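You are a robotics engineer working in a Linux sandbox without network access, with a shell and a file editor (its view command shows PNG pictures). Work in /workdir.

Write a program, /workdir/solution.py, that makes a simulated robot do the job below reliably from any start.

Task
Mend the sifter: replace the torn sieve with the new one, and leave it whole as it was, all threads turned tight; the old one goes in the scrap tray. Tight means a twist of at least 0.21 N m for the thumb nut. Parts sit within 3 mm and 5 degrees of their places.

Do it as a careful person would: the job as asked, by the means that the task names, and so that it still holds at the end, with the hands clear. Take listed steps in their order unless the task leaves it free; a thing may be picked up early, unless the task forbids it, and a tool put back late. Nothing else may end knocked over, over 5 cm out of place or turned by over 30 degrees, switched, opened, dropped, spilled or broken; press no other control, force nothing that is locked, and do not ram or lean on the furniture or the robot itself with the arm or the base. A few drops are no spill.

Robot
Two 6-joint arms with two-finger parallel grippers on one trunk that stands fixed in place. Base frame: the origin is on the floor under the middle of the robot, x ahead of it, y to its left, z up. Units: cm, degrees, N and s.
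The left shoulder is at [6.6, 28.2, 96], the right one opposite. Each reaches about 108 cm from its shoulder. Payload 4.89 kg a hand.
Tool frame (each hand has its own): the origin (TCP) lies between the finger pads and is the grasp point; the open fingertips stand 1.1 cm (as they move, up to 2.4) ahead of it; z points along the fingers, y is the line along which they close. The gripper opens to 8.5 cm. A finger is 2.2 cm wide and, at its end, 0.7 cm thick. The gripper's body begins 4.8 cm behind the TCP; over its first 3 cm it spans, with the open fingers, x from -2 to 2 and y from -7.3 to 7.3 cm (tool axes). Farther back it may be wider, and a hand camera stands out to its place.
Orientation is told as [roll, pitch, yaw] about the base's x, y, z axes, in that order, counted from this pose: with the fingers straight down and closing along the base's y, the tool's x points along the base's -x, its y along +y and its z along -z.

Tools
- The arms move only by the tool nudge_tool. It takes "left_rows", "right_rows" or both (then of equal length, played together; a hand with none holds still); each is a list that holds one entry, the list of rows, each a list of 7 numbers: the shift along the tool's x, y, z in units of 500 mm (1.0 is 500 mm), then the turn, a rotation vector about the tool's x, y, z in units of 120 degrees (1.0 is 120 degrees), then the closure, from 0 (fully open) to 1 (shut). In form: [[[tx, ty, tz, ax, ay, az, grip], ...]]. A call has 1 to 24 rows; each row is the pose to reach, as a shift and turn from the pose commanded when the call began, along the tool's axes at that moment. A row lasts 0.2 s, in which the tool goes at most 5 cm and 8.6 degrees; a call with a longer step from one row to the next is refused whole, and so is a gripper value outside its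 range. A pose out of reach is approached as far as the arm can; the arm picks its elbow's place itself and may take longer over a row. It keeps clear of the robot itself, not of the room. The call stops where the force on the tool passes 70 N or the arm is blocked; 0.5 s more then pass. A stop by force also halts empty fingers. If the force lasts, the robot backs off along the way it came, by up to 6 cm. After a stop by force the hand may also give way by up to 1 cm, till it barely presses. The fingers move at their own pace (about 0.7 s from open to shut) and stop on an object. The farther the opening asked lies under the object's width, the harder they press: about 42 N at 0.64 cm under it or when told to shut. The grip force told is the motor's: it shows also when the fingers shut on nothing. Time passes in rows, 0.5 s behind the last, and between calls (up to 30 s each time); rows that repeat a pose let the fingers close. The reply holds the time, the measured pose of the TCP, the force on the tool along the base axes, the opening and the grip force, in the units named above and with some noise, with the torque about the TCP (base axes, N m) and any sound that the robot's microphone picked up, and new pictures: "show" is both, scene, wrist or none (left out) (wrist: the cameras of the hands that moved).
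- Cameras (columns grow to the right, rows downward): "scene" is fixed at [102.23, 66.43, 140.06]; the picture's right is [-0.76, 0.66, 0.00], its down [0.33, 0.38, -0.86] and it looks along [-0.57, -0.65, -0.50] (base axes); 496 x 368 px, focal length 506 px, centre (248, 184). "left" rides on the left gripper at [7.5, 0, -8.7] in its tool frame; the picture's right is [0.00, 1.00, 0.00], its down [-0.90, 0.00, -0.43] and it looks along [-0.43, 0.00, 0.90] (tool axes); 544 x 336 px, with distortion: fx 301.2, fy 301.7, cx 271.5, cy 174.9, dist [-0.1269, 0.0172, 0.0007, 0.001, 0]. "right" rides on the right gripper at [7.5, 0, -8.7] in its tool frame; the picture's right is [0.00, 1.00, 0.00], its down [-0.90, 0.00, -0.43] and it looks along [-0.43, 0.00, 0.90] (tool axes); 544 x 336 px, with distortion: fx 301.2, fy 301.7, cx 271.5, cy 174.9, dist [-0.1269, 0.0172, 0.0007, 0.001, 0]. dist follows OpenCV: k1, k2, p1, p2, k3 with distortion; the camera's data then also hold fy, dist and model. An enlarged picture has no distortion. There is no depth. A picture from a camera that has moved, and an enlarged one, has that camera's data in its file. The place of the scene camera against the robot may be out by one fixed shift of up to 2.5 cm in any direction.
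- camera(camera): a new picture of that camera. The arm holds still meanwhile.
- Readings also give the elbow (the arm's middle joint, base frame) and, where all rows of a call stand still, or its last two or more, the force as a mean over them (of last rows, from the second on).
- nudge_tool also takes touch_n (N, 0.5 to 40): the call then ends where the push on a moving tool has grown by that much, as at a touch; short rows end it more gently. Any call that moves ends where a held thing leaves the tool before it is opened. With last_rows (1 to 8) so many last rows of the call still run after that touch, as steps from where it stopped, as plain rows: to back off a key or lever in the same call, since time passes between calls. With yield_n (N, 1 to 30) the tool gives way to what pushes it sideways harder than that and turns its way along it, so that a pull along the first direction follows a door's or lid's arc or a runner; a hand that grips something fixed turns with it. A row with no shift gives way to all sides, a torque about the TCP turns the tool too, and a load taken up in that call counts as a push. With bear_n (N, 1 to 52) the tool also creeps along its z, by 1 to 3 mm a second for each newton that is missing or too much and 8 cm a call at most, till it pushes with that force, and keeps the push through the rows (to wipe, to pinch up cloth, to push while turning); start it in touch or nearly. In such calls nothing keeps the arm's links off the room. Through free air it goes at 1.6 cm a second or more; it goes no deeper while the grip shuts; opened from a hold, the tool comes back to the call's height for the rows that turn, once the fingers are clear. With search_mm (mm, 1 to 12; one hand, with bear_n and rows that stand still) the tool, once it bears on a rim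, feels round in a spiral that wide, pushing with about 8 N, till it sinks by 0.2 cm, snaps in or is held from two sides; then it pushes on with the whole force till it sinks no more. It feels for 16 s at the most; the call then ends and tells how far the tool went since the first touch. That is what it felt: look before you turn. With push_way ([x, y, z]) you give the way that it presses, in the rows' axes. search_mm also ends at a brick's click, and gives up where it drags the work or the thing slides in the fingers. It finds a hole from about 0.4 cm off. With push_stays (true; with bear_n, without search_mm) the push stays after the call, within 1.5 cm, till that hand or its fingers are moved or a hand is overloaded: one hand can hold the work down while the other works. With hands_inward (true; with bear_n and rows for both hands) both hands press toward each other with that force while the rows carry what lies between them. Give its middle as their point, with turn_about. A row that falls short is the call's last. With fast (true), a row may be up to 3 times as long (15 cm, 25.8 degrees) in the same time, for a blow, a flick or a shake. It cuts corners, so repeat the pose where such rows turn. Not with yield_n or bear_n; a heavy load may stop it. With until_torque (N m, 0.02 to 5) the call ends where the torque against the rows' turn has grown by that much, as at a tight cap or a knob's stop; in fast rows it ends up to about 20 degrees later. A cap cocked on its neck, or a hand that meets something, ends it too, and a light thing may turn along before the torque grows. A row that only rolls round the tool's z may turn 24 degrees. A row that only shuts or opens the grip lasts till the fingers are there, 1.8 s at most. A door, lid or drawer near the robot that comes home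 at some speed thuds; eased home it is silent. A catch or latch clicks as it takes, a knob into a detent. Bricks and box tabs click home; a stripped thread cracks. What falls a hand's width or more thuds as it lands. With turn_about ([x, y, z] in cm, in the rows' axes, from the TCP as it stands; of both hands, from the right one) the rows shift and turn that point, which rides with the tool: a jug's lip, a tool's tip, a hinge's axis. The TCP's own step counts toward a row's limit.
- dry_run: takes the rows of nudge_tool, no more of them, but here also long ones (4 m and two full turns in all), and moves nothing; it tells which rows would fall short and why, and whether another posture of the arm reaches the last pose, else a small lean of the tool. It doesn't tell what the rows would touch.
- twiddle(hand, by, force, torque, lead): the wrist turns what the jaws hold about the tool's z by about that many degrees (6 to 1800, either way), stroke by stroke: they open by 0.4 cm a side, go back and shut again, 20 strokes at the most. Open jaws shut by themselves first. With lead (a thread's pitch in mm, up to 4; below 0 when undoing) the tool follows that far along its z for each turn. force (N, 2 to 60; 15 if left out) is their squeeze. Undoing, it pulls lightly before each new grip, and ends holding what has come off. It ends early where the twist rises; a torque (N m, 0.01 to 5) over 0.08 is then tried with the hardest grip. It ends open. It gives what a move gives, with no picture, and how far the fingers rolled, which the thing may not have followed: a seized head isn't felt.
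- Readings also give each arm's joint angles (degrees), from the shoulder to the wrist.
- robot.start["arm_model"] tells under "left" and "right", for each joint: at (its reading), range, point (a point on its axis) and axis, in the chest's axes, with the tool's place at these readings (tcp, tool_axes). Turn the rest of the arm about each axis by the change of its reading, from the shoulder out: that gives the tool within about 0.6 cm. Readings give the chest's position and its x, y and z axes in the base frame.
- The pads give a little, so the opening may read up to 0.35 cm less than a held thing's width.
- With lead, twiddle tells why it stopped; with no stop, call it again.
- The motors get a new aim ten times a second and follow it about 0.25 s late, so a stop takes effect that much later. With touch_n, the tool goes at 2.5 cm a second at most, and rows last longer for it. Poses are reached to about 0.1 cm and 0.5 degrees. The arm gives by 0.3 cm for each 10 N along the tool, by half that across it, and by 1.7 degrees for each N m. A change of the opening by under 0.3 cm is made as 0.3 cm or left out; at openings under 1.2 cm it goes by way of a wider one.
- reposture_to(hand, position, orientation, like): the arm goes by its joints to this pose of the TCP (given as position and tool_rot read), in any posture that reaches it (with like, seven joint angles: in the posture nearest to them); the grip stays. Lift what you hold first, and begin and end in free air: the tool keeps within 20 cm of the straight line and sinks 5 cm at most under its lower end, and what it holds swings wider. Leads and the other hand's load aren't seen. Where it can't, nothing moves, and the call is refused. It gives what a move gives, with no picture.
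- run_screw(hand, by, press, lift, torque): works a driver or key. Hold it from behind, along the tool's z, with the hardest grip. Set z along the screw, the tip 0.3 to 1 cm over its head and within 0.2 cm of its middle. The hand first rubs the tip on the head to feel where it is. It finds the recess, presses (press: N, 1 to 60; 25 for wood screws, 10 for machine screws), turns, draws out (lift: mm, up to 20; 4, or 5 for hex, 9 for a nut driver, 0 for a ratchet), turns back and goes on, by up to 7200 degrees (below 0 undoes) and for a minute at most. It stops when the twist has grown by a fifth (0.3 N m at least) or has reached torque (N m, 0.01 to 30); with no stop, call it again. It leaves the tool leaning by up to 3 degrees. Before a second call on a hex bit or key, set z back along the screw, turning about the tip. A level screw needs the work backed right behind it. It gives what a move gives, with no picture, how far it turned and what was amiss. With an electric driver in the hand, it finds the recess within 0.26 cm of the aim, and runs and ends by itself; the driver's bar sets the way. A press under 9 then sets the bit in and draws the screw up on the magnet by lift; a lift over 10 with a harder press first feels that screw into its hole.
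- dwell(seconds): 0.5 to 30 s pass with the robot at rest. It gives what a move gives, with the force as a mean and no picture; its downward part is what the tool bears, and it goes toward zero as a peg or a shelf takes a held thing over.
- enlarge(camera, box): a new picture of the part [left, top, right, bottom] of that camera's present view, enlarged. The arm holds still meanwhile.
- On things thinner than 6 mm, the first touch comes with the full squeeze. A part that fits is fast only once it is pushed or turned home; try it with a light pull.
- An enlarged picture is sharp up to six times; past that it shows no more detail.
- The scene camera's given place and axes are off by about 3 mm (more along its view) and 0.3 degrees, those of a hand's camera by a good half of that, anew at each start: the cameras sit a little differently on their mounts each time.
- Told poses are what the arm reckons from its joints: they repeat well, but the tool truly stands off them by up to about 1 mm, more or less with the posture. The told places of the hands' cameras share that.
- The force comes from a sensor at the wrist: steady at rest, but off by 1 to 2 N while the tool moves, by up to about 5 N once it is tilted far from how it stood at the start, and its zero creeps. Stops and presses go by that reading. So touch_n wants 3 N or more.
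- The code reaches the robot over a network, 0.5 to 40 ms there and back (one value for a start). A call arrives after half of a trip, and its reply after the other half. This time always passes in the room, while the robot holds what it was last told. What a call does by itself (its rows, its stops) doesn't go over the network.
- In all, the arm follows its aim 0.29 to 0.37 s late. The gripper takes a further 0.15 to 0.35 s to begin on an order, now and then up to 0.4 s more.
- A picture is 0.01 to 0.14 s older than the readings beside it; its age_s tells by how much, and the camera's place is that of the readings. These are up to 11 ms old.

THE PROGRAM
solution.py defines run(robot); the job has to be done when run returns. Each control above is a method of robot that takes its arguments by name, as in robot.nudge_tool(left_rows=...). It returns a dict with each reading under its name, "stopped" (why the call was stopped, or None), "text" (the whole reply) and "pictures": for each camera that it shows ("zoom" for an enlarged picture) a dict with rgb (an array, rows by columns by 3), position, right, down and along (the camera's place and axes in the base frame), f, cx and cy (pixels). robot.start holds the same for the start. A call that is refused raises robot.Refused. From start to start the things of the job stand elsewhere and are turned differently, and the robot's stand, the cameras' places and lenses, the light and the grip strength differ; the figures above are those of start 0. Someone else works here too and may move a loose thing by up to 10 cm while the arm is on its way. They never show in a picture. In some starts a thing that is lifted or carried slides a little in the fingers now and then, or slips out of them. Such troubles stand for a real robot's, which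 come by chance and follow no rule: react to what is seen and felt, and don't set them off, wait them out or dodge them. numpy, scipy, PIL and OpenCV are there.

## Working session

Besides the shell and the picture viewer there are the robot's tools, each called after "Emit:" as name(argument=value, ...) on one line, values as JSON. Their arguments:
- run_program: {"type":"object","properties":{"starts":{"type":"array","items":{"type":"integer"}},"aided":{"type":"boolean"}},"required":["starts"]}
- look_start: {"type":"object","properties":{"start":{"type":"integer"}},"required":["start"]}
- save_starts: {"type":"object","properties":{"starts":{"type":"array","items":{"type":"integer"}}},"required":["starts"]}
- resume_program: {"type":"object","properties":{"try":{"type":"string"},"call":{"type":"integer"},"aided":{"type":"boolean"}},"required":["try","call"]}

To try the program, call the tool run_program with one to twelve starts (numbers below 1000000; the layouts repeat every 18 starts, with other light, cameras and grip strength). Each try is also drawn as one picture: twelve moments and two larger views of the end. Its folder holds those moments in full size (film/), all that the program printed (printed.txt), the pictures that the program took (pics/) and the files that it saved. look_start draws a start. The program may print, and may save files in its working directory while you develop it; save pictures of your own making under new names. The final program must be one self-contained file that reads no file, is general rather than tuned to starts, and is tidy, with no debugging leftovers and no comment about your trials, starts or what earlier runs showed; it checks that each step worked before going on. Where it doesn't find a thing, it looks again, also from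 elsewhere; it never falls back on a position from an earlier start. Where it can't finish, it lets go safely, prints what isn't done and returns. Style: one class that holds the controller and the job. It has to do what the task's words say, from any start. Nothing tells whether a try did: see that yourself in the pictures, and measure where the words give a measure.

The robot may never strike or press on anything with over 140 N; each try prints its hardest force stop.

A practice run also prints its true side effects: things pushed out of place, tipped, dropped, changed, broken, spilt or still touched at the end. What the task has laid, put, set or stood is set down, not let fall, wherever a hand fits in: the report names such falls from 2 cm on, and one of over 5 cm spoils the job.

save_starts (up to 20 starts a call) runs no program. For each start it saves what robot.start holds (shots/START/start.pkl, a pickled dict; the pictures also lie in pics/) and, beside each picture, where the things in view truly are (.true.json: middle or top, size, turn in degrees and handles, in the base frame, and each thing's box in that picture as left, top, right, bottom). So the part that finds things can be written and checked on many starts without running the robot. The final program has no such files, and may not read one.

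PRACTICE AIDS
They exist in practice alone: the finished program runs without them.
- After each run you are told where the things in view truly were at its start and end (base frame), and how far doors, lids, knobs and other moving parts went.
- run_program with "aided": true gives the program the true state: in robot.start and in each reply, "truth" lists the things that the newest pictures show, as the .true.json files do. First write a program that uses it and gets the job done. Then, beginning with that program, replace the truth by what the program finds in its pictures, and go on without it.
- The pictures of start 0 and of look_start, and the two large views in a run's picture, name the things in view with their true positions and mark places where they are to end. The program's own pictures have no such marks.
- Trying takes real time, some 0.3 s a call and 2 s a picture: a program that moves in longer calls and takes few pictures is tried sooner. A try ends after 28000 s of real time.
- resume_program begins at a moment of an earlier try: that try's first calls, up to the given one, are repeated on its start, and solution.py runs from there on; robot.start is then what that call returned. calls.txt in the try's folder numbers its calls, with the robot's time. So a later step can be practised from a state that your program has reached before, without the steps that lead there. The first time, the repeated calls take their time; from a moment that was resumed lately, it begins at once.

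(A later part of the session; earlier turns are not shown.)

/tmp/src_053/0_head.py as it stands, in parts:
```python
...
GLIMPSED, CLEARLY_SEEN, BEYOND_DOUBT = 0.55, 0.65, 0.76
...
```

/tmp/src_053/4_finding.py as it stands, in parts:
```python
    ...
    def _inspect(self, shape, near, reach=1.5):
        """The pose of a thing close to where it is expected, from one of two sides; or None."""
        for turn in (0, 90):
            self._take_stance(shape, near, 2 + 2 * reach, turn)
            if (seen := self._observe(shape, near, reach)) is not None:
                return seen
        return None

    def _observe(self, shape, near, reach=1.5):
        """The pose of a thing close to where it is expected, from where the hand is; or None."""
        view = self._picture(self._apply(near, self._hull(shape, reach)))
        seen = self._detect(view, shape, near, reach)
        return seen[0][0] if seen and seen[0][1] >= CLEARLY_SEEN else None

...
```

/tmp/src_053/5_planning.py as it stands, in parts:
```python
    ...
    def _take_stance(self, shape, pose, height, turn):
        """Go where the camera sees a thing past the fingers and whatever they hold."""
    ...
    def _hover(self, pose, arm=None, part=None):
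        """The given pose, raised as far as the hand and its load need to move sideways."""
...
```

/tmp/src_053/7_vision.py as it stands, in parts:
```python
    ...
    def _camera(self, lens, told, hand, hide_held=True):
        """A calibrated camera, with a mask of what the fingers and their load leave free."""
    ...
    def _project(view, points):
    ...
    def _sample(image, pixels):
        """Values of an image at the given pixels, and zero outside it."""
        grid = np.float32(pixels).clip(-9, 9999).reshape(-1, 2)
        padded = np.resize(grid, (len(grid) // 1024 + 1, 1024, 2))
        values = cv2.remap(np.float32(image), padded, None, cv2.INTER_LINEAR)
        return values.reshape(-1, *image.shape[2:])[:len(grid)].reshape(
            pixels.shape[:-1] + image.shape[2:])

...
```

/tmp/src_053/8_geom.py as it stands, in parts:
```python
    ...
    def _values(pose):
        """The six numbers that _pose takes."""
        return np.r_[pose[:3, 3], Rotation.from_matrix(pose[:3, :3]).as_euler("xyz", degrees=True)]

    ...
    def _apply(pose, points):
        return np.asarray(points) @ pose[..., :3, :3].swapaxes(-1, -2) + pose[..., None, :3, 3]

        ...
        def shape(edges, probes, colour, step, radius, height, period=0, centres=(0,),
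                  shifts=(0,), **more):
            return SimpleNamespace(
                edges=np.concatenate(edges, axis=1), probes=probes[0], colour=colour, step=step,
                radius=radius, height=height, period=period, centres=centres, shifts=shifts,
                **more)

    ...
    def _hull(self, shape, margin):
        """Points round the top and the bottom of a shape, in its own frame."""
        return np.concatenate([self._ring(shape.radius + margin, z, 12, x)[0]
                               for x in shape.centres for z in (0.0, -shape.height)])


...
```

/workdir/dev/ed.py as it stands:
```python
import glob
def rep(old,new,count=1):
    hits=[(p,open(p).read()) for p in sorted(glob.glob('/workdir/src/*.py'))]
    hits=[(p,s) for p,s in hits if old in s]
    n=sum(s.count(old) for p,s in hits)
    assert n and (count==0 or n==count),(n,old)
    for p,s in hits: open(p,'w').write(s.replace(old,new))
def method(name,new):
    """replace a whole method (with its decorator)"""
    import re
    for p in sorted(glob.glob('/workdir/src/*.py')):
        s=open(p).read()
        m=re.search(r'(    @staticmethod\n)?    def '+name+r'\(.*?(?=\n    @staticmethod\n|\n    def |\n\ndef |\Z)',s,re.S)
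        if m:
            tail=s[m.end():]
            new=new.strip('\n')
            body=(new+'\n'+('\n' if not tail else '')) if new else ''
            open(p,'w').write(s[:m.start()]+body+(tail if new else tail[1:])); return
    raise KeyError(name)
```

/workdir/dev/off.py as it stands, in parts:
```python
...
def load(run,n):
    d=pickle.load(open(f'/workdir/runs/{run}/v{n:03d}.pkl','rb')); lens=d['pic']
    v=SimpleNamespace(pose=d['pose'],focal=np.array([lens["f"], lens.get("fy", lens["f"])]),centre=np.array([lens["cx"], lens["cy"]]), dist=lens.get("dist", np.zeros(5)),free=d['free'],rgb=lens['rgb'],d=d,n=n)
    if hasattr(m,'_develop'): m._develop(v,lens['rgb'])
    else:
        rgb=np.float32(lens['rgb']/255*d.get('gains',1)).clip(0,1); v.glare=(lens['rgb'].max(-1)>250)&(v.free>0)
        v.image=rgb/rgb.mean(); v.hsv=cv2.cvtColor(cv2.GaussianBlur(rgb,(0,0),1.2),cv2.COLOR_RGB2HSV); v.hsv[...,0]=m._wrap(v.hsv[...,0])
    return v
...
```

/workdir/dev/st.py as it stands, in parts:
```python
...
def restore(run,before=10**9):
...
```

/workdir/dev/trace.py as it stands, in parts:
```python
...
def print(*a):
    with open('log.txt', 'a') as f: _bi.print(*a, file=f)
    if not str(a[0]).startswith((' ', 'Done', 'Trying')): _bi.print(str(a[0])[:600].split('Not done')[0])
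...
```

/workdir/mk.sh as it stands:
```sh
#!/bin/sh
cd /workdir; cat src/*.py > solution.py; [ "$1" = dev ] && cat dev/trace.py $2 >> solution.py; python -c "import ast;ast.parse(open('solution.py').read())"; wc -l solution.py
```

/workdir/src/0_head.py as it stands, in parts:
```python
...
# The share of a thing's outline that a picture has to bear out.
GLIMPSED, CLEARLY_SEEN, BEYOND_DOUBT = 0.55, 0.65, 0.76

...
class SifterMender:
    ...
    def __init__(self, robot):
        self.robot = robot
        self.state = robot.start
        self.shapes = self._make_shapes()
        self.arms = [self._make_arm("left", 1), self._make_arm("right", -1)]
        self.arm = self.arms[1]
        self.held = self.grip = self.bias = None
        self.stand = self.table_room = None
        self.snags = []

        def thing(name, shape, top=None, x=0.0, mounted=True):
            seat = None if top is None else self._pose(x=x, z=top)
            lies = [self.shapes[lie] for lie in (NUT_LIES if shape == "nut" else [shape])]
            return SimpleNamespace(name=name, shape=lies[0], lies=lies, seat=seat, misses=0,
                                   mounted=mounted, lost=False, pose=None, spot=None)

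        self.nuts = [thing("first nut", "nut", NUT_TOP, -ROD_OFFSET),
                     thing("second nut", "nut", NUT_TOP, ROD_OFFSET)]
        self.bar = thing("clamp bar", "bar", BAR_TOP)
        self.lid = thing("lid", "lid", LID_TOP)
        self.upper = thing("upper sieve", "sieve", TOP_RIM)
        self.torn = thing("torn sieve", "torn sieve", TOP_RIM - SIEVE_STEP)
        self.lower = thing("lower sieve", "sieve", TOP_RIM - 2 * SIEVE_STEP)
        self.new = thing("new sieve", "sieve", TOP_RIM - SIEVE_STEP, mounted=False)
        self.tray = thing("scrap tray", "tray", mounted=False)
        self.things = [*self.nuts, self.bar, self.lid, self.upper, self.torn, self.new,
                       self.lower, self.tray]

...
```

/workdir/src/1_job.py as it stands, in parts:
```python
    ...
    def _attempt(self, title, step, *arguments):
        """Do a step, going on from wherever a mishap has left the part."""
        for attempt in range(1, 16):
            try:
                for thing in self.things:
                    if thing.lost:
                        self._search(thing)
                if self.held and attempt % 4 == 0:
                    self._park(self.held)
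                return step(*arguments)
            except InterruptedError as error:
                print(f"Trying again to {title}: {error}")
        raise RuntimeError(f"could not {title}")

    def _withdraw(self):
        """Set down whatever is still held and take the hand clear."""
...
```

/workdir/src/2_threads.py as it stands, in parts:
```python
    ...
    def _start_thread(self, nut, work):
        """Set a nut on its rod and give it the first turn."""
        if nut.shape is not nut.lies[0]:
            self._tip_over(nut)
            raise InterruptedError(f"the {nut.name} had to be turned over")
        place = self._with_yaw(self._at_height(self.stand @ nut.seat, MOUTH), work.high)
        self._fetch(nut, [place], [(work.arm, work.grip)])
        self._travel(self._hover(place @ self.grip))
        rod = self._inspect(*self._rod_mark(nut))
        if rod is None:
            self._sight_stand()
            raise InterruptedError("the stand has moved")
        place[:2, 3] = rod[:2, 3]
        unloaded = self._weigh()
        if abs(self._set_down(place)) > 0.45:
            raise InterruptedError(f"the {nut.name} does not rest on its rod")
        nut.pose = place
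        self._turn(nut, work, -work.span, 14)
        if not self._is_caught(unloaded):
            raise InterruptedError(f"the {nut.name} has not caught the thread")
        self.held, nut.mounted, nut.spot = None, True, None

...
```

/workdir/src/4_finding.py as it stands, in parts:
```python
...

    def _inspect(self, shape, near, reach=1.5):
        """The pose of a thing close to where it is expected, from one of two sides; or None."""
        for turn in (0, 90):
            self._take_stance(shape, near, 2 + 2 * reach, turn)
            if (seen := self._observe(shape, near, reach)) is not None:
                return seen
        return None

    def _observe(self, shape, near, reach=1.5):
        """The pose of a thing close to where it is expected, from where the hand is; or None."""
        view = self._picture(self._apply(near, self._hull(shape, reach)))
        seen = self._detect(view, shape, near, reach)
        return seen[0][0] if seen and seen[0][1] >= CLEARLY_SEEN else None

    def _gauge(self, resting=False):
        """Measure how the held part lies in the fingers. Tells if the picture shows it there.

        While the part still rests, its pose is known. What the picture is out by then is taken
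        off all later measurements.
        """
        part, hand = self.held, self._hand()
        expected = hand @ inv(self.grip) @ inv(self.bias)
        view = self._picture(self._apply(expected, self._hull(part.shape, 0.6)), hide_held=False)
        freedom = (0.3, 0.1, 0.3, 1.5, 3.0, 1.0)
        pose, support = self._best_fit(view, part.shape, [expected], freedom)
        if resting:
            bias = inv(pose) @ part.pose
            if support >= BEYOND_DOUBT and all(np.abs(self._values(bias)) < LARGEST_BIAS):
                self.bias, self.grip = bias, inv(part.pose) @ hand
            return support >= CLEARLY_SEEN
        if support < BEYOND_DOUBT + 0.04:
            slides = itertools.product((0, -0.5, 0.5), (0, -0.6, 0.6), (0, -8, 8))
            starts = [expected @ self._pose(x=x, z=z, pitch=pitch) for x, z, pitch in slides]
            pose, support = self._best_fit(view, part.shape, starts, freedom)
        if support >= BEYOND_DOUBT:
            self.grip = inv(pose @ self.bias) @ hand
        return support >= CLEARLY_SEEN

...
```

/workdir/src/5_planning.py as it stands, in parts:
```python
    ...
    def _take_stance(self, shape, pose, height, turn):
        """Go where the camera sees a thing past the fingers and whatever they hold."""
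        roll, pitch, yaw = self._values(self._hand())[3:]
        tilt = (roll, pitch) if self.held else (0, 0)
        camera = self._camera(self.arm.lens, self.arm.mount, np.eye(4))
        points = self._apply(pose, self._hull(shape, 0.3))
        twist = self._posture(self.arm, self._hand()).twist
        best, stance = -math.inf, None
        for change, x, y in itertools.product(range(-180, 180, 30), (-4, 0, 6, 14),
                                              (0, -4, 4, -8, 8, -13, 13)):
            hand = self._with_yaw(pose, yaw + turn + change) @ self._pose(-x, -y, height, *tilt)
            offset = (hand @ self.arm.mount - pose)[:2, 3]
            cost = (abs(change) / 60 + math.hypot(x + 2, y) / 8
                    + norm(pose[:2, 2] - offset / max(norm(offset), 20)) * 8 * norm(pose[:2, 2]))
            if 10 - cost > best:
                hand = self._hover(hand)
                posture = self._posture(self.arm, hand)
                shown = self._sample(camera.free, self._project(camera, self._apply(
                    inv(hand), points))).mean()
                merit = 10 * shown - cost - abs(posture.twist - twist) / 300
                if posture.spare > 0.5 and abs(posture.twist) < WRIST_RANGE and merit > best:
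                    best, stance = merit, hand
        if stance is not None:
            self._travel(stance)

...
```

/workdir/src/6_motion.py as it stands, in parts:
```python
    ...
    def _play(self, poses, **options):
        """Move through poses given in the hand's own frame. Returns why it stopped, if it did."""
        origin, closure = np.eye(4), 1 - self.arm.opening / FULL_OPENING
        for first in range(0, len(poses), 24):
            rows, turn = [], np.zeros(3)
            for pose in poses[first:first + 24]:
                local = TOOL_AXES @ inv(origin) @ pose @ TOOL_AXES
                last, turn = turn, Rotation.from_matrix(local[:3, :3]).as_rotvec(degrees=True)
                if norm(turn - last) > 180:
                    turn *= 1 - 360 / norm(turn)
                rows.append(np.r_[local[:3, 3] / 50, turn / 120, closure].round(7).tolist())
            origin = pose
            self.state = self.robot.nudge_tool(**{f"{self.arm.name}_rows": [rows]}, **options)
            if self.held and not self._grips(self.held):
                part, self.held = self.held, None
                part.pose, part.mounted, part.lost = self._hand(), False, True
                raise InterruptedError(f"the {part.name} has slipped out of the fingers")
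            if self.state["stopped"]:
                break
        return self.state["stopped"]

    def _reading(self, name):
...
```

```bash
cd /workdir; f=runs/053_start8004/log.txt; grep -n " tray <" $f | cut -c1-200 | tail -4; n=$(grep -n "Done: put the torn" $f | cut -d: -f1); sed -n "$((n-8)),$((n))p" $f | cut -c1-190; grep -h -o "stopped in row [0-9]* ([a-z]* hand): [a-z ]*" runs/05*/log.txt | sed 's/.*hand): //' | sort | uniq -c
```

```text
13:    19.6 c9 detect(view3 tray <74.18 22.24 79.00|0.0 0.0 0.0> 35 False) -> ((<86.37 -13.20 79.00|0.0 0.0 -42.0>,0.67),(<92.02 12.12 79.00|0.0 0.0 -48.6>,0.55)) 
16:    24.2 c11 detect(view4 tray <60.13 8.17 79.00|0.0 0.0 0.0> 35 False) -> ((<92.42 -11.95 79.00|0.0 0.0 -44.4>,0.86)) 
19:    29.8 c13 detect(view5 tray <79.32 -0.11 79.00|0.0 0.0 0.0> 35 False) -> ((<91.09 -10.14 79.00|0.0 0.0 44.5>,0.75)) 
200:   455.4 c243 detect(view61 tray <92.42 -11.95 79.00|0.0 0.0 -44.4> 5.00 False) -> ((<93.13 -13.18 79.00|0.0 0.0 -45.2>,0.80),(<97.44 -15.01 79.00|0.0 0.0 -45.1>,0.60)) 
   455.4 c243 detect(view61 tray <92.42 -11.95 79.00|0.0 0.0 -44.4> 5.00 False) -> ((<93.13 -13.18 79.00|0.0 0.0 -45.2>,0.80),(<97.44 -15.01 79.00|0.0 0.0 -45.1>,0.60)) 
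   457.3 GAUGE torn sieve <0.01 0.06 0.01|-0.3 -0.3 0.0> q0.93/0.93 w0.39 v62 
   464.0 c248 lower(<88.70 -15.18 80.81|-0.5 -0.5 114.5> 0.80 1.20) -> 0.09 <88.76 -15.15 80.90|-0.7 -0.4 114.6> F[0.8, 0.9, 1.2] T0.0 w0.39/38
   464.0 GAUGE torn sieve <0.00 -0.00 -0.01|0.0 0.0 0.0> q0.94/0.94 w0.39 v63 
   464.0 c249 set_down(<93.13 -13.18 80.30|0.0 0.0 -65.2>) -> 0.11 <88.76 -15.15 80.90|-0.7 -0.4 114.6> F[0.8, 0.9, 1.2] T0.0 w0.39/38
   467.8 c252 release() -> None <88.76 -15.13 83.61|-0.7 -0.4 114.6> F[0.0, 0.5, -0.5] T-0.02 w1.68/0
   467.8 c253 detect(view64 torn sieve <93.13 -13.18 80.30|0.0 0.0 -65.2> 1.50 False) -> ((<92.72 -13.44 80.30|0.0 0.0 -65.2>,0.94)) 
   467.8 c253 confirm(torn sieve <93.13 -13.18 80.30|0.0 0.0 -65.2> 1.50) -> None 
Done: put the torn sieve in the tray
     15 the force on the tool passed its limit at 
     23 the held thing left the tool
```

```bash
cd /workdir; cat > /tmp/te.py <<'E'
import re,glob,json,numpy as np
tray={}
for f in glob.glob('shots/*/pics/*scene.true.json')+glob.glob('shots/*/*scene*.true.json'):
    s=int(f.split('/')[1]); d=json.load(open(f)); d=d if isinstance(d,list) else d.get('things',d)
    for x in d:
        if 'tray' in x['name']: tray[s%18]=np.array((x.get('top') or x.get('centre'))[:2])
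print(len(tray))
R=[]
for f in sorted(glob.glob('runs/04[4-9]*/log.txt')+glob.glob('runs/05*/log.txt')):
    s=int(re.search(r'start(\d+)',f)[1]); cur=''
    for l in open(f):
        if 'CK' in l: cur=l
        m=re.search(r'detect\(view(\d+) tray <.*?> 5.00 False\) -> \(\(<(\S+) (\S+) .*?>,([\d.]+)',l)
        if m and s%18 in tray: R.append((round(float(np.hypot(*(np.array([float(m[2]),float(m[3])])-tray[s%18]))),2),float(m[4]),f[5:18],int(m[1])))
print(len(R),np.percentile([r[0] for r in R],[25,50,75,90,95,100])); print(sorted(R)[-10:]); print(np.percentile([r[1] for r in R],[0,5,25,50,75]))
E
python /tmp/te.py; cat dev/show.py | head -30
```

```text
18
60 [0.19  0.25  0.32  0.412 0.558 5.91 ]
[(0.36, 1.0, '054_start8012', 54), (0.37, 1.0, '053_start8011', 62), (0.39, 1.0, '046_start5107', 61), (0.41, 1.0, '054_start8023', 61), (0.43, 0.95, '053_start8006', 57), (0.48, 0.93, '052_start4016', 66), (0.51, 0.97, '051_start4006', 71), (1.47, 0.8, '053_start8004', 61), (1.69, 0.58, '051_start4008', 69), (5.91, 0.59, '054_start8022', 57)]
[0.58  0.876 0.98  1.    1.   ]
"""show.py run:n,n ... : logged views with a fresh fit"""
from off import *
ims=[]
for a in sys.argv[1:]:
    run,sel=a.split(':'); D={}
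    for d in dets(run): D.setdefault(d[0],d)
    G={v.n:(v,sh,p) for v,sh,p in gauges(run)}
    for n in map(int,sel.split(',')):
        v=load(run,n); m.arm=SimpleNamespace(correction=np.eye(4) if v.d['cal'] else None)
        if n in D:
            _,sh,near,reach,r=D[n]; s=m.shapes[sh]; ns['GLIMPSED']=.3; r=m._detect(v,s,near,reach)[:1 if reach<3 else 3]; it=[(s,p,q) for p,q in r] or [(s,near,0)]
        else:
            _,sh,p=G[n]; s=m.shapes[sh]; it=[(s,*m._fit(v,s,p,(0.3, 0.1, 0.3, 1.5, 4.0, 1.0)))]
        ims.append(draw(v,it,1,f'{run[-3:]} {n} {sh}'))
grid(ims,3,'pics/a1.png',(600,450))
```

```bash
cd /workdir; grep " tray <" runs/054_start8022/log.txt | tail -3 | cut -c1-200;  grep " tray <" runs/051_start4008/log.txt | tail -3 | cut -c1-200; cd dev; python show.py 053_start8004:61,4,64 054_start8022:57,58 051_start4008:69 2>&1 | tail -3 || true; cd ..; ls -la pics/a1.png
```

```text
    31.4 c13 detect(view5 tray <79.30 -0.11 79.00|0.0 0.0 0.0> 35 False) -> ((<91.84 -10.45 79.00|0.0 0.0 45.1>,0.85)) 
   437.1 c237 detect(view57 tray <93.72 -12.21 79.00|0.0 0.0 45.0> 5.00 False) -> ((<89.61 -15.95 79.00|0.0 0.0 45.4>,0.59),(<95.42 -13.70 79.00|0.0 0.0 45.0>,0.58)) 
   445.7 c240 detect(view58 tray <93.72 -12.21 79.00|0.0 0.0 45.0> 5.00 False) -> ((<93.76 -12.15 79.00|0.0 0.0 44.8>,1.00)) 
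    33.0 c13 detect(view5 tray <79.21 -0.13 79.00|0.0 0.0 0.0> 35 False) -> ((<91.95 -10.40 79.00|0.0 0.0 45.1>,0.83),(<87.66 -14.96 79.00|0.0 0.0 -42.4>,0.58),(<97.96 -7.92 79.00|0.0 0.0 44.3>,0.55))
   615.4 c289 detect(view69 tray <93.58 -12.17 79.00|0.0 0.0 45.7> 5.00 False) -> ((<95.08 -13.30 79.00|0.0 0.0 45.3>,0.58)) 
   624.4 c292 detect(view70 tray <93.58 -12.17 79.00|0.0 0.0 45.7> 5.00 False) -> ((<93.84 -12.10 79.00|0.0 0.0 45.0>,1.00)) 
-rw-r--r-- 1 agent agent 1294293 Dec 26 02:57 pics/a1.png
```

```bash
cd /workdir; python dev/show.py 053_start8004:61,4,64 054_start8022:57,58 051_start4008:69 2>&1 | tail -3; ls -la pics/a1.png
```

```text
-rw-r--r-- 1 agent agent 1818698 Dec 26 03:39 pics/a1.png
```

View /workdir/pics/a1.png

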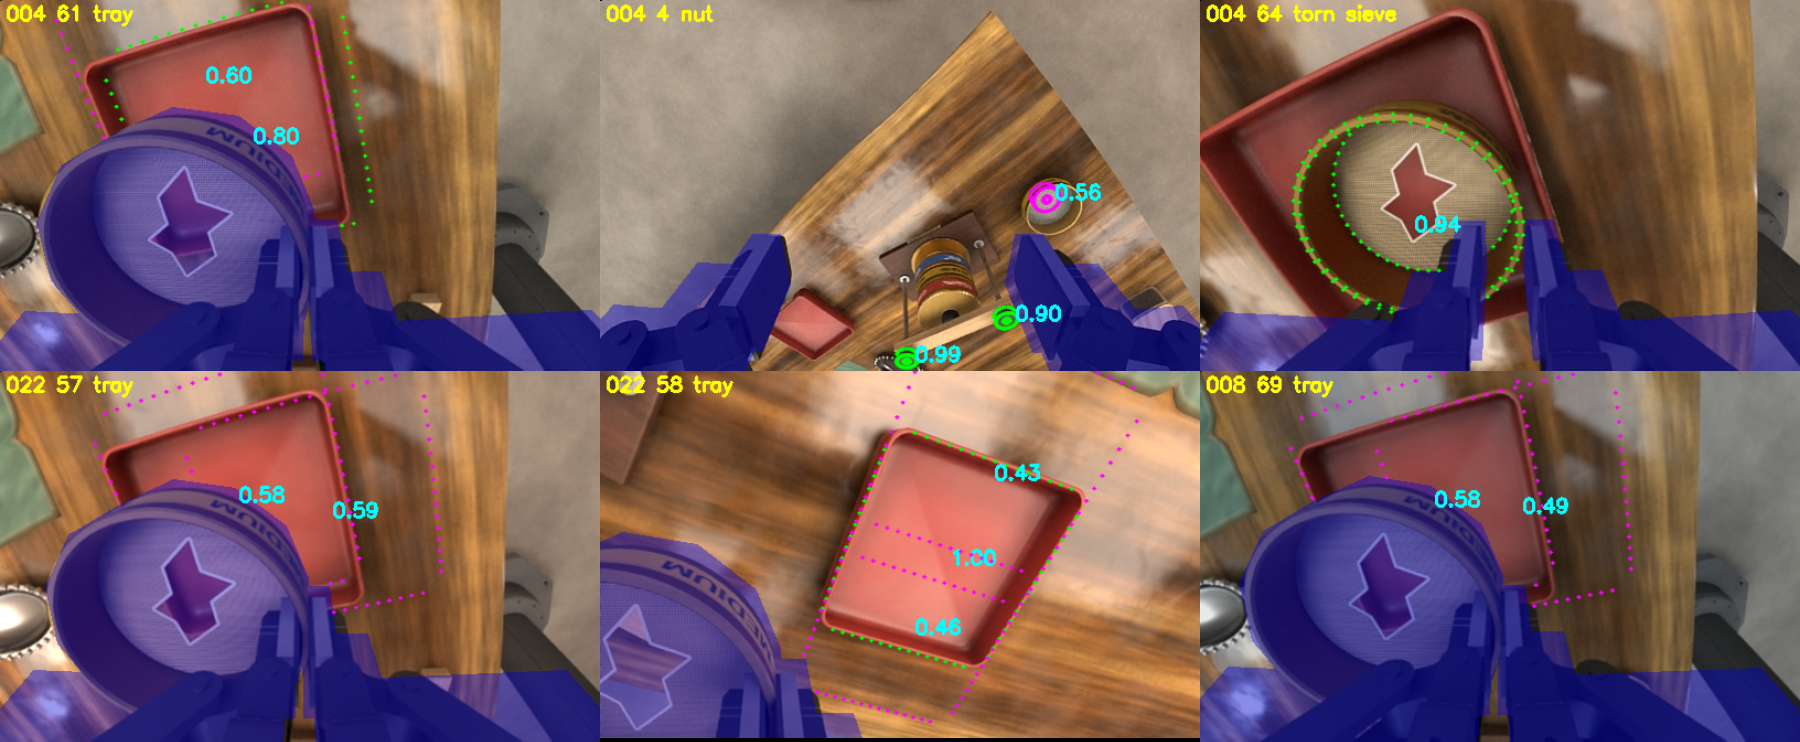

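```bash
cd /workdir; cat dev/st.py; sed -n 1,40p dev/off.py; cat > /tmp/sup.py <<'E'
import re,glob,numpy as np,collections
D=collections.defaultdict(list)
for f in sorted(glob.glob('runs/05[34]*/log.txt')):
    for l in open(f):
        m=re.search(r'detect\(view(\d+) (.*?) <.*?> ([\d.]+) False\) -> \((\(<.*?>,([\d.]+))?',l)
        if m and float(m[3])<6: D[m[2],m[3]].append((float(m[5] or 0),f[5:18],int(m[1])))
for k,v in sorted(D.items()): 
    s=np.array([a[0] for a in v]); print(k,len(v),'none',(s<.65).sum(),'mid',((s>=.65)&(s<.85)).sum(),[a for a in sorted(v) if .65<=a[0]<.8][:4])
E
python /tmp/sup.py
```

```text
from off import *
import math
from numpy.linalg import inv,norm
def restore(run,before=10**9):
    cks=sorted(int(os.path.basename(f)[2:-4]) for f in glob.glob(f'/workdir/runs/{run}/ck*.pkl'))
    k=[c for c in cks if c<=before][-1]
    m=M.__new__(M); vars(m).update(pickle.load(open(f'/workdir/runs/{run}/ck{k}.pkl','rb')))
    old,m.shapes=m.shapes,m._make_shapes()
    for t in m.things:
        key=[k for k,v in old.items() if v is t.shape][0]; t.shape=m.shapes[key]
        t.lies=[m.shapes[[k for k,v in old.items() if v is l][0]] for l in t.lies]
    return m
import sys,pickle,json,time,numpy as np,cv2,glob,os
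sys.path.insert(0,'dev')
from types import SimpleNamespace
ns={}; exec(compile(''.join(open(p).read() for p in sorted(glob.glob('/workdir/src/*.py'))),'sol','exec'),ns)
M=ns['SifterMender']
def mk():
    m=M.__new__(M); m.shapes=m._make_shapes(); return m
m=mk()
def load(run,n):
    d=pickle.load(open(f'/workdir/runs/{run}/v{n:03d}.pkl','rb')); lens=d['pic']
    v=SimpleNamespace(pose=d['pose'],focal=np.array([lens["f"], lens.get("fy", lens["f"])]),centre=np.array([lens["cx"], lens["cy"]]), dist=lens.get("dist", np.zeros(5)),free=d['free'],rgb=lens['rgb'],d=d,n=n)
    if hasattr(m,'_develop'): m._develop(v,lens['rgb'])
    else:
        rgb=np.float32(lens['rgb']/255*d.get('gains',1)).clip(0,1); v.glare=(lens['rgb'].max(-1)>250)&(v.free>0)
        v.image=rgb/rgb.mean(); v.hsv=cv2.cvtColor(cv2.GaussianBlur(rgb,(0,0),1.2),cv2.COLOR_RGB2HSV); v.hsv[...,0]=m._wrap(v.hsv[...,0])
    return v
def dets(run): return pickle.load(open(f'/workdir/runs/{run}/trace.pkl','rb'))['det']
def draw(view,items,k=1,text=''):
    im=view.rgb.copy(); im[view.free==0]=im[view.free==0]*.6+np.array([0,0,90])
    im=cv2.resize(im,None,fx=k,fy=k,interpolation=cv2.INTER_CUBIC)
    for shape,pose,q in items:
        px,n,sh=m._outline(view,shape,pose)
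        for p in px[sh]: cv2.circle(im,tuple(np.int32((p+.5)*k*16-8)),20,(0,255,0) if q>.7 else (255,0,255),-1,cv2.LINE_AA,4)
        c=m._project(view,pose[:3,3]); cv2.putText(im,'%.2f'%q,tuple(np.int32(c*k)+[8,0]),0,.6,(0,255,255),2)
    cv2.putText(im,text,(5,18),0,.6,(255,255,0),2)
    return im
def grid(ims,cols,name,size=None):
    if size: ims=[cv2.resize(i,None,fx=(s:=min(size[0]/i.shape[1],size[1]/i.shape[0])),fy=s,interpolation=cv2.INTER_AREA) for i in ims]
    h=max(i.shape[0] for i in ims); w=max(i.shape[1] for i in ims)
    W=np.zeros((h*-(-len(ims)//cols),w*cols,3),np.uint8)
    for k,i in enumerate(ims): W[k//cols*h:k//cols*h+i.shape[0],k%cols*w:k%cols*w+i.shape[1]]=i
    cv2.imwrite(name,W[:,:,::-1])
def gauges(run):
    used={d[0] for d in dets(run)}
    for f in sorted(glob.glob(f'/workdir/runs/{run}/v*.pkl')):
        n=int(f[-7:-4])
        if n not in used:
            v=load(run,n); d=v.d
            if d['held']: yield v,{'cla':'bar','lid':'lid','tor':'torn sieve','upp':'sieve','new':'sieve'}.get(d['held'][:3],'nut'),d['hand']@np.linalg.inv(d['grip'])
('bar', '1.50') 105 none 3 mid 2 []
('bare rod', '1.50') 56 none 0 mid 2 [(0.75, '053_start8007', 68)]
('lid', '1.50') 103 none 6 mid 8 [(0.77, '054_start8014', 42), (0.79, '053_start8010', 49), (0.79, '053_start8010', 73), (0.79, '054_start8014', 66)]
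('nut', '0.70') 743 none 0 mid 0 []
('nut', '1.00') 162 none 0 mid 0 []
('nut', '1.50') 196 none 0 mid 0 []
('rod in bar', '1.50') 62 none 0 mid 1 []
('sieve', '1.50') 233 none 12 mid 19 [(0.69, '054_start8017', 72), (0.71, '053_start8003', 54), (0.73, '053_start8007', 74), (0.73, '054_start8013', 73)]
('torn sieve', '1.00') 78 none 0 mid 1 [(0.66, '054_start8022', 50)]
('torn sieve', '1.50') 74 none 0 mid 3 [(0.76, '054_start8017', 69)]
('tray', '5.00') 25 none 1 mid 1 []
```

```bash
cd /workdir; cat > /tmp/ts.py <<'E'
import sys,re; sys.path.insert(0,'/workdir/dev')
from st import *
for d in sorted(glob.glob('runs/053*')+glob.glob('runs/054*'))[:18]:
    run=d[5:]; L=open(d+'/log.txt').read()
    ck=int(re.search(r'CK (\d+) put the torn',L)[1]); m=restore(run,ck)
    n=int(re.search(r'detect\(view(\d+) tray <[^>]*> 5.00',L)[1]); v=load(run,n); p=load(run,n-1).d
    m.arm=[a for a in m.arms if a.name==v.d['arm']][0]; m.held=m.torn; m.grip=v.d['grip']
    h=m._hover(p['hand']); val=m._values(h)
    m.state={f'{m.arm.name}_position':val[:3],f'{m.arm.name}_tool_rot':val[3:],f'{m.arm.name}_grip_width':0.39}
    out=[]; m._travel=out.append
    m._take_stance(m.tray.shape,m.tray.pose,12,0)
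    cam=m._camera(m.arm.lens,m.arm.mount,np.eye(4))
    sh=lambda P: m._sample(cam.free,m._project(cam,m._apply(inv(out[0])@m.tray.pose,P))).mean().round(2)
    print(run,np.round(m._values(out[0]),0),'hull',sh(m._hull(m.tray.shape,.3)),'edges',sh(m.tray.shape.edges[0]),'probes',sh(m.tray.shape.probes))
E
python /tmp/ts.py > /tmp/o1; python - <<'E'
import sys; sys.path.insert(0,'dev')
from ed import *
rep('''        points = self._apply(pose, self._hull(shape, 0.3))
        twist''','''        points = self._apply(pose, np.r_[self._hull(shape, 0.3), shape.probes, shape.probes])
        twist''')
E
python /tmp/ts.py > /tmp/o2; paste /tmp/o1 /tmp/o2 | cut -c10-220
```

```text
8000 [ 79.   3. 102.   0.   0.   3.] hull 1.0 edges 1.0 probes 1.0	053_start8000 [ 79.   3. 102.   0.   0.   3.] hull 1.0 edges 1.0 probes 1.0
8001 [ 90. -17.  91.  -0.  -0. -20.] hull 0.92 edges 0.93 probes 1.0	053_start8001 [ 90. -17.  91.  -0.  -0. -20.] hull 0.92 edges 0.93 probes 1.0
8002 [ 84.   7. 102.   0.  -0.  -4.] hull 1.0 edges 1.0 probes 1.0	053_start8002 [ 84.   7. 102.   0.  -0.  -4.] hull 1.0 edges 1.0 probes 1.0
8003 [ 87. -15. 102.   0.   0.  60.] hull 1.0 edges 1.0 probes 1.0	053_start8003 [ 87. -15. 102.   0.   0.  60.] hull 1.0 edges 1.0 probes 1.0
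8004 [ 93. -25.  91.  -0.  -0.   2.] hull 0.96 edges 0.96 probes 1.0	053_start8004 [ 93. -25.  91.  -0.  -0.   2.] hull 0.96 edges 0.96 probes 1.0
8005 [ 83.  -8. 102.   0.   0.  40.] hull 1.0 edges 1.0 probes 1.0	053_start8005 [ 88. -14.  98.   0.   0. -80.] hull 0.67 edges 0.65 probes 0.88
8006 [ 94. -23.  91.   0.   0.  33.] hull 0.96 edges 1.0 probes 1.0	053_start8006 [ 91. -12.  91.   0.   0.  93.] hull 0.67 edges 0.67 probes 1.0
8007 [  84.   -7.  102.   -0.   -0. -111.] hull 1.0 edges 1.0 probes 1.0	053_start8007 [ 93. -23.  91.  -0.  -0.   9.] hull 0.92 edges 0.98 probes 1.0
8008 [ 81.  -0. 102.   0.  -0.  12.] hull 1.0 edges 1.0 probes 1.0	053_start8008 [ 81.  -0. 102.   0.  -0.  12.] hull 1.0 edges 1.0 probes 1.0
8009 [  88.   -7.  102.    0.   16. -130.] hull 1.0 edges 1.0 probes 1.0	053_start8009 [  88.   -7.  102.    0.   16. -130.] hull 1.0 edges 1.0 probes 1.0
8010 [ 86.   6.  91.  -0.   0. -28.] hull 0.92 edges 1.0 probes 1.0	053_start8010 [ 86.   6.  91.  -0.   0. -28.] hull 0.92 edges 1.0 probes 1.0
8011 [ 89. -24.  91.   0.   0. -20.] hull 0.92 edges 0.93 probes 1.0	053_start8011 [ 89. -24.  91.   0.   0. -20.] hull 0.92 edges 0.93 probes 1.0
8012 [ 86.  10. 100.   0.   0. -22.] hull 1.0 edges 1.0 probes 1.0	054_start8012 [ 86.  10. 100.   0.   0. -22.] hull 1.0 edges 1.0 probes 1.0
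8013 [ 77.  10. 102.   0.  -0. -14.] hull 1.0 edges 1.0 probes 1.0	054_start8013 [78.  3. 99.  0. -0. 16.] hull 0.96 edges 0.98 probes 1.0
8014 [ 75. -11.  91.   0.  -0.  67.] hull 0.67 edges 0.53 probes 0.5	054_start8014 [ 73.  -6. 102.   0.  -0.  67.] hull 0.58 edges 0.54 probes 0.93
8015 [  80.   -0.  102.    0.   -0. -121.] hull 1.0 edges 1.0 probes 1.0	054_start8015 [  80.   -0.  102.    0.   -0. -121.] hull 1.0 edges 1.0 probes 1.0
8016 [102. -24.  91.   1. -25.  50.] hull 1.0 edges 1.0 probes 1.0	054_start8016 [102. -24.  91.   1. -25.  50.] hull 1.0 edges 1.0 probes 1.0
8017 [ 82. -11.  96.  -0. -25.  60.] hull 1.0 edges 1.0 probes 1.0	054_start8017 [ 82. -11.  96.  -0. -25.  60.] hull 1.0 edges 1.0 probes 1.0
```

```bash
cd /workdir; python - <<'E'
import sys; sys.path.insert(0,'dev')
from ed import *
rep('''        points = self._apply(pose, np.r_[self._hull(shape, 0.3), shape.probes, shape.probes])
        twist''','''        points = self._apply(pose, self._hull(shape, 0.3))
        twist''')
E
sed -i 's/^    print(run,.*/    act=lambda P: m._sample(cam.free,m._project(cam,m._apply(inv(v.d["hand"])@m.tray.pose,P))).mean().round(2)\n    print(run[-4:],np.round(m._values(out[0]),0),sh(m._hull(m.tray.shape,.3)),sh(m.tray.shape.edges[0]),sh(m.tray.shape.probes),"actual",np.round(m._values(v.d["hand"]),0),act(m._hull(m.tray.shape,.3)),act(m.tray.shape.edges[0]),act(m.tray.shape.probes))/; s/\[:18\]//' /tmp/ts.py; python /tmp/ts.py
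```

```text
8000 [ 79.   3. 102.   0.   0.   3.] 1.0 1.0 1.0 actual [ 79.   3. 102.   0.   0.   3.] 1.0 1.0 1.0
8001 [ 90. -17.  91.  -0.  -0. -20.] 0.92 0.93 1.0 actual [ 90. -17.  91.  -0.  -0. -20.] 0.92 0.91 1.0
8002 [ 84.   7. 102.   0.  -0.  -4.] 1.0 1.0 1.0 actual [ 84.   7. 102.   0.  -0.  -5.] 1.0 1.0 1.0
8003 [ 87. -15. 102.   0.   0.  60.] 1.0 1.0 1.0 actual [ 87. -15. 102.   0.   0.  60.] 1.0 1.0 1.0
8004 [ 93. -25.  91.  -0.  -0.   2.] 0.96 0.96 1.0 actual [ 89. -14.  91.  -0.   0. 122.] 0.54 0.57 0.38
8005 [ 83.  -8. 102.   0.   0.  40.] 1.0 1.0 1.0 actual [ 83.  -8. 102.  -1.  -0.  40.] 1.0 0.99 1.0
8006 [ 94. -23.  91.   0.   0.  33.] 0.96 1.0 1.0 actual [ 94. -23.  91.   0.   0.  33.] 0.96 1.0 1.0
8007 [  84.   -7.  102.   -0.   -0. -111.] 1.0 1.0 1.0 actual [  84.   -7.  102.    0.   -0. -110.] 1.0 1.0 1.0
8008 [ 81.  -0. 102.   0.  -0.  12.] 1.0 1.0 1.0 actual [ 81.  -1. 102.   0.  -0.  11.] 1.0 1.0 1.0
8009 [  88.   -7.  102.    0.   16. -130.] 1.0 1.0 1.0 actual [  88.   -7.  102.   -0.   16. -130.] 1.0 1.0 1.0
8010 [ 86.   6.  91.  -0.   0. -28.] 0.92 1.0 1.0 actual [ 86.   6.  91.  -0.  -0. -29.] 0.89 1.0 1.0
8011 [ 89. -24.  91.   0.   0. -20.] 0.92 0.93 1.0 actual [ 89. -24.  91.  -0.  -1. -20.] 0.92 0.93 1.0
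8012 [ 86.  10. 100.   0.   0. -22.] 1.0 1.0 1.0 actual [ 86.  10. 100.   0.  -0. -22.] 1.0 1.0 1.0
8013 [ 77.  10. 102.   0.  -0. -14.] 1.0 1.0 1.0 actual [ 77.  10. 102.   0.   0. -14.] 1.0 1.0 1.0
8014 [ 75. -11.  91.   0.  -0.  67.] 0.67 0.53 0.5 actual [  74.   -6.  102.    1.   -0. -143.] 1.0 1.0 1.0
8015 [  80.   -0.  102.    0.   -0. -121.] 1.0 1.0 1.0 actual [  80.   -0.  102.   -0.   -0. -121.] 1.0 1.0 1.0
8016 [102. -24.  91.   1. -25.  50.] 1.0 1.0 1.0 actual [101. -24.  91.   0. -25.  50.] 1.0 1.0 1.0
8017 [ 82. -11.  96.  -0. -25.  60.] 1.0 1.0 1.0 actual [ 82. -11.  96.  -0. -25.  60.] 1.0 1.0 1.0
8018 [ 79.   3. 102.  -0.  -0.   3.] 1.0 1.0 1.0 actual [ 79.   3. 102.  -0.  -0.   4.] 1.0 1.0 1.0
8019 [ 89. -17.  91.   0.   0. 160.] 0.96 1.0 1.0 actual [ 89. -17.  91.   0.   0. 160.] 0.96 1.0 1.0
8020 [ 83.   6. 102.   0.   0.  -4.] 0.97 1.0 1.0 actual [ 83.   6. 102.  -0.   0.  -4.] 1.0 1.0 1.0
8021 [ 86. -16. 102.  -0.  -0.  63.] 1.0 1.0 1.0 actual [ 86. -16. 102.  -1.   0.  63.] 1.0 1.0 1.0
8022 [ 90. -14.  91.  -0.  -0. 121.] 0.67 0.58 0.38 actual [ 90. -14.  91.  -0.  -0. 121.] 0.67 0.58 0.38
8023 [  84.  -10.  102.    0.   -0. -140.] 1.0 1.0 1.0 actual [  84.  -10.  102.    1.    0. -139.] 1.0 1.0 1.0
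```

```bash
cd /workdir; python - <<'E'
import sys; sys.path.insert(0,'dev')
from ed import *
rep('''            if 10 - cost > best:
                hand = self._hover(hand)''','''            if -cost > best:
                hand = self._hover(hand)''')
rep('''                merit = 10 * shown - cost - abs(posture.twist - twist) / 300''','''                merit = 18 * (shown - 1) - cost - abs(posture.twist - twist) / 300''')
method('_inspect','''    def _inspect(self, shape, near, reach=1.5):
        """The pose of a thing close to where it is expected; or None.

        Unless the first picture shows it fully, it is looked at from other sides.
        """
        for turn, support in ((0, FULLY_SEEN), (90, CLEARLY_SEEN), (-90, CLEARLY_SEEN)):
            self._take_stance(shape, near, 2 + 2 * reach, turn)
            if (seen := self._observe(shape, near, reach, support)) is not None:
                return seen
        return None
''')
rep('''    def _observe(self, shape, near, reach=1.5):''','''    def _observe(self, shape, near, reach=1.5, support=CLEARLY_SEEN):''')
rep('''seen[0][1] >= CLEARLY_SEEN else None''','''seen[0][1] >= support else None''')
rep('''GLIMPSED, CLEARLY_SEEN, BEYOND_DOUBT = 0.55, 0.65, 0.76''','''GLIMPSED, CLEARLY_SEEN, BEYOND_DOUBT, FULLY_SEEN = 0.55, 0.65, 0.76, 0.82''')
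rep('''        if support < BEYOND_DOUBT + 0.04:''','''        if support < FULLY_SEEN:''')
rep('''            if self.state["stopped"]:
                break
''','''            if self.state["stopped"]:
                self.knocks += "passed its limit" in self.state["stopped"]
                break
''')
rep('''        self.snags = []
''','''        self.snags, self.knocks = [], 0
''')
rep('''            except InterruptedError as error:
                print(f"Trying again to {title}: {error}")
''','''            except InterruptedError as error:
                if self.knocks > 1:
                    raise RuntimeError("the arm keeps running into something") from error
                print(f"Trying again to {title}: {error}")
''')
E
python /tmp/ts.py | awk '{print}' | cut -c1-62 | grep "8004\|8014\|8022\|8005\|8006"; grep -h -o "stopped.\{0,200\}" runs/052_start4013/calls.txt | head -2; grep -rn "stopped" dev/*.py | head -3; python - <<'E'
import pickle
s=pickle.load(open('/workdir/runs/052_start4013/ck191.pkl','rb'))['state']; print(s['stopped'], list(s))
E
grep -h -o "until_torque.\{0,100\}\|'stopped[^']*torque[^']*'" runs/0[12]*/printed.txt | head -2
```

```text
8004 [  81.   -6.   98.   -0.   -0. -118.] 1.0 1.0 1.0 actual 
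8005 [ 83.  -8. 102.   0.   0.  40.] 1.0 1.0 1.0 actual [ 83. 
8006 [ 94. -23.  91.   0.   0.  33.] 0.96 1.0 1.0 actual [ 94.
8014 [  74.   -6.  101.    0.   -0. -143.] 1.0 1.0 1.0 actual 
8022 [  82.   -6.   98.   -0.   -0. -119.] 1.0 1.0 1.0 actual 
dev/base.py:23:        if o['stopped']:
dev/base.py:37:            if o['stopped']: break
dev/base.py:44:        if o['stopped']:
None ['stopped', 'text', 'time', 'left_position', 'left_tool_rot', 'left_contact_force', 'left_mean force', 'left_ft_torque', 'left_grip_width', 'left_grip_force', 'left_joint angles', 'left_elbow', 'right_position', 'right_tool_rot', 'right_contact_force', 'right_mean force', 'right_ft_torque', 'right_grip_width', 'right_grip_force', 'right_joint angles', 'right_elbow', "left joints allow a turn about the tool's z of", 'chest position', 'chest axes', 'truth', 'pictures']
'stopped in row 18 (left hand): the torque grew by the amount asked; the commanded pose is now the measured one'
```

```bash
cd /workdir; rm -rf /tmp/src_055; cp -r src /tmp/src_055; ./mk.sh dev; awk 'length>100' src/*.py
```

```text
1527 solution.py
```

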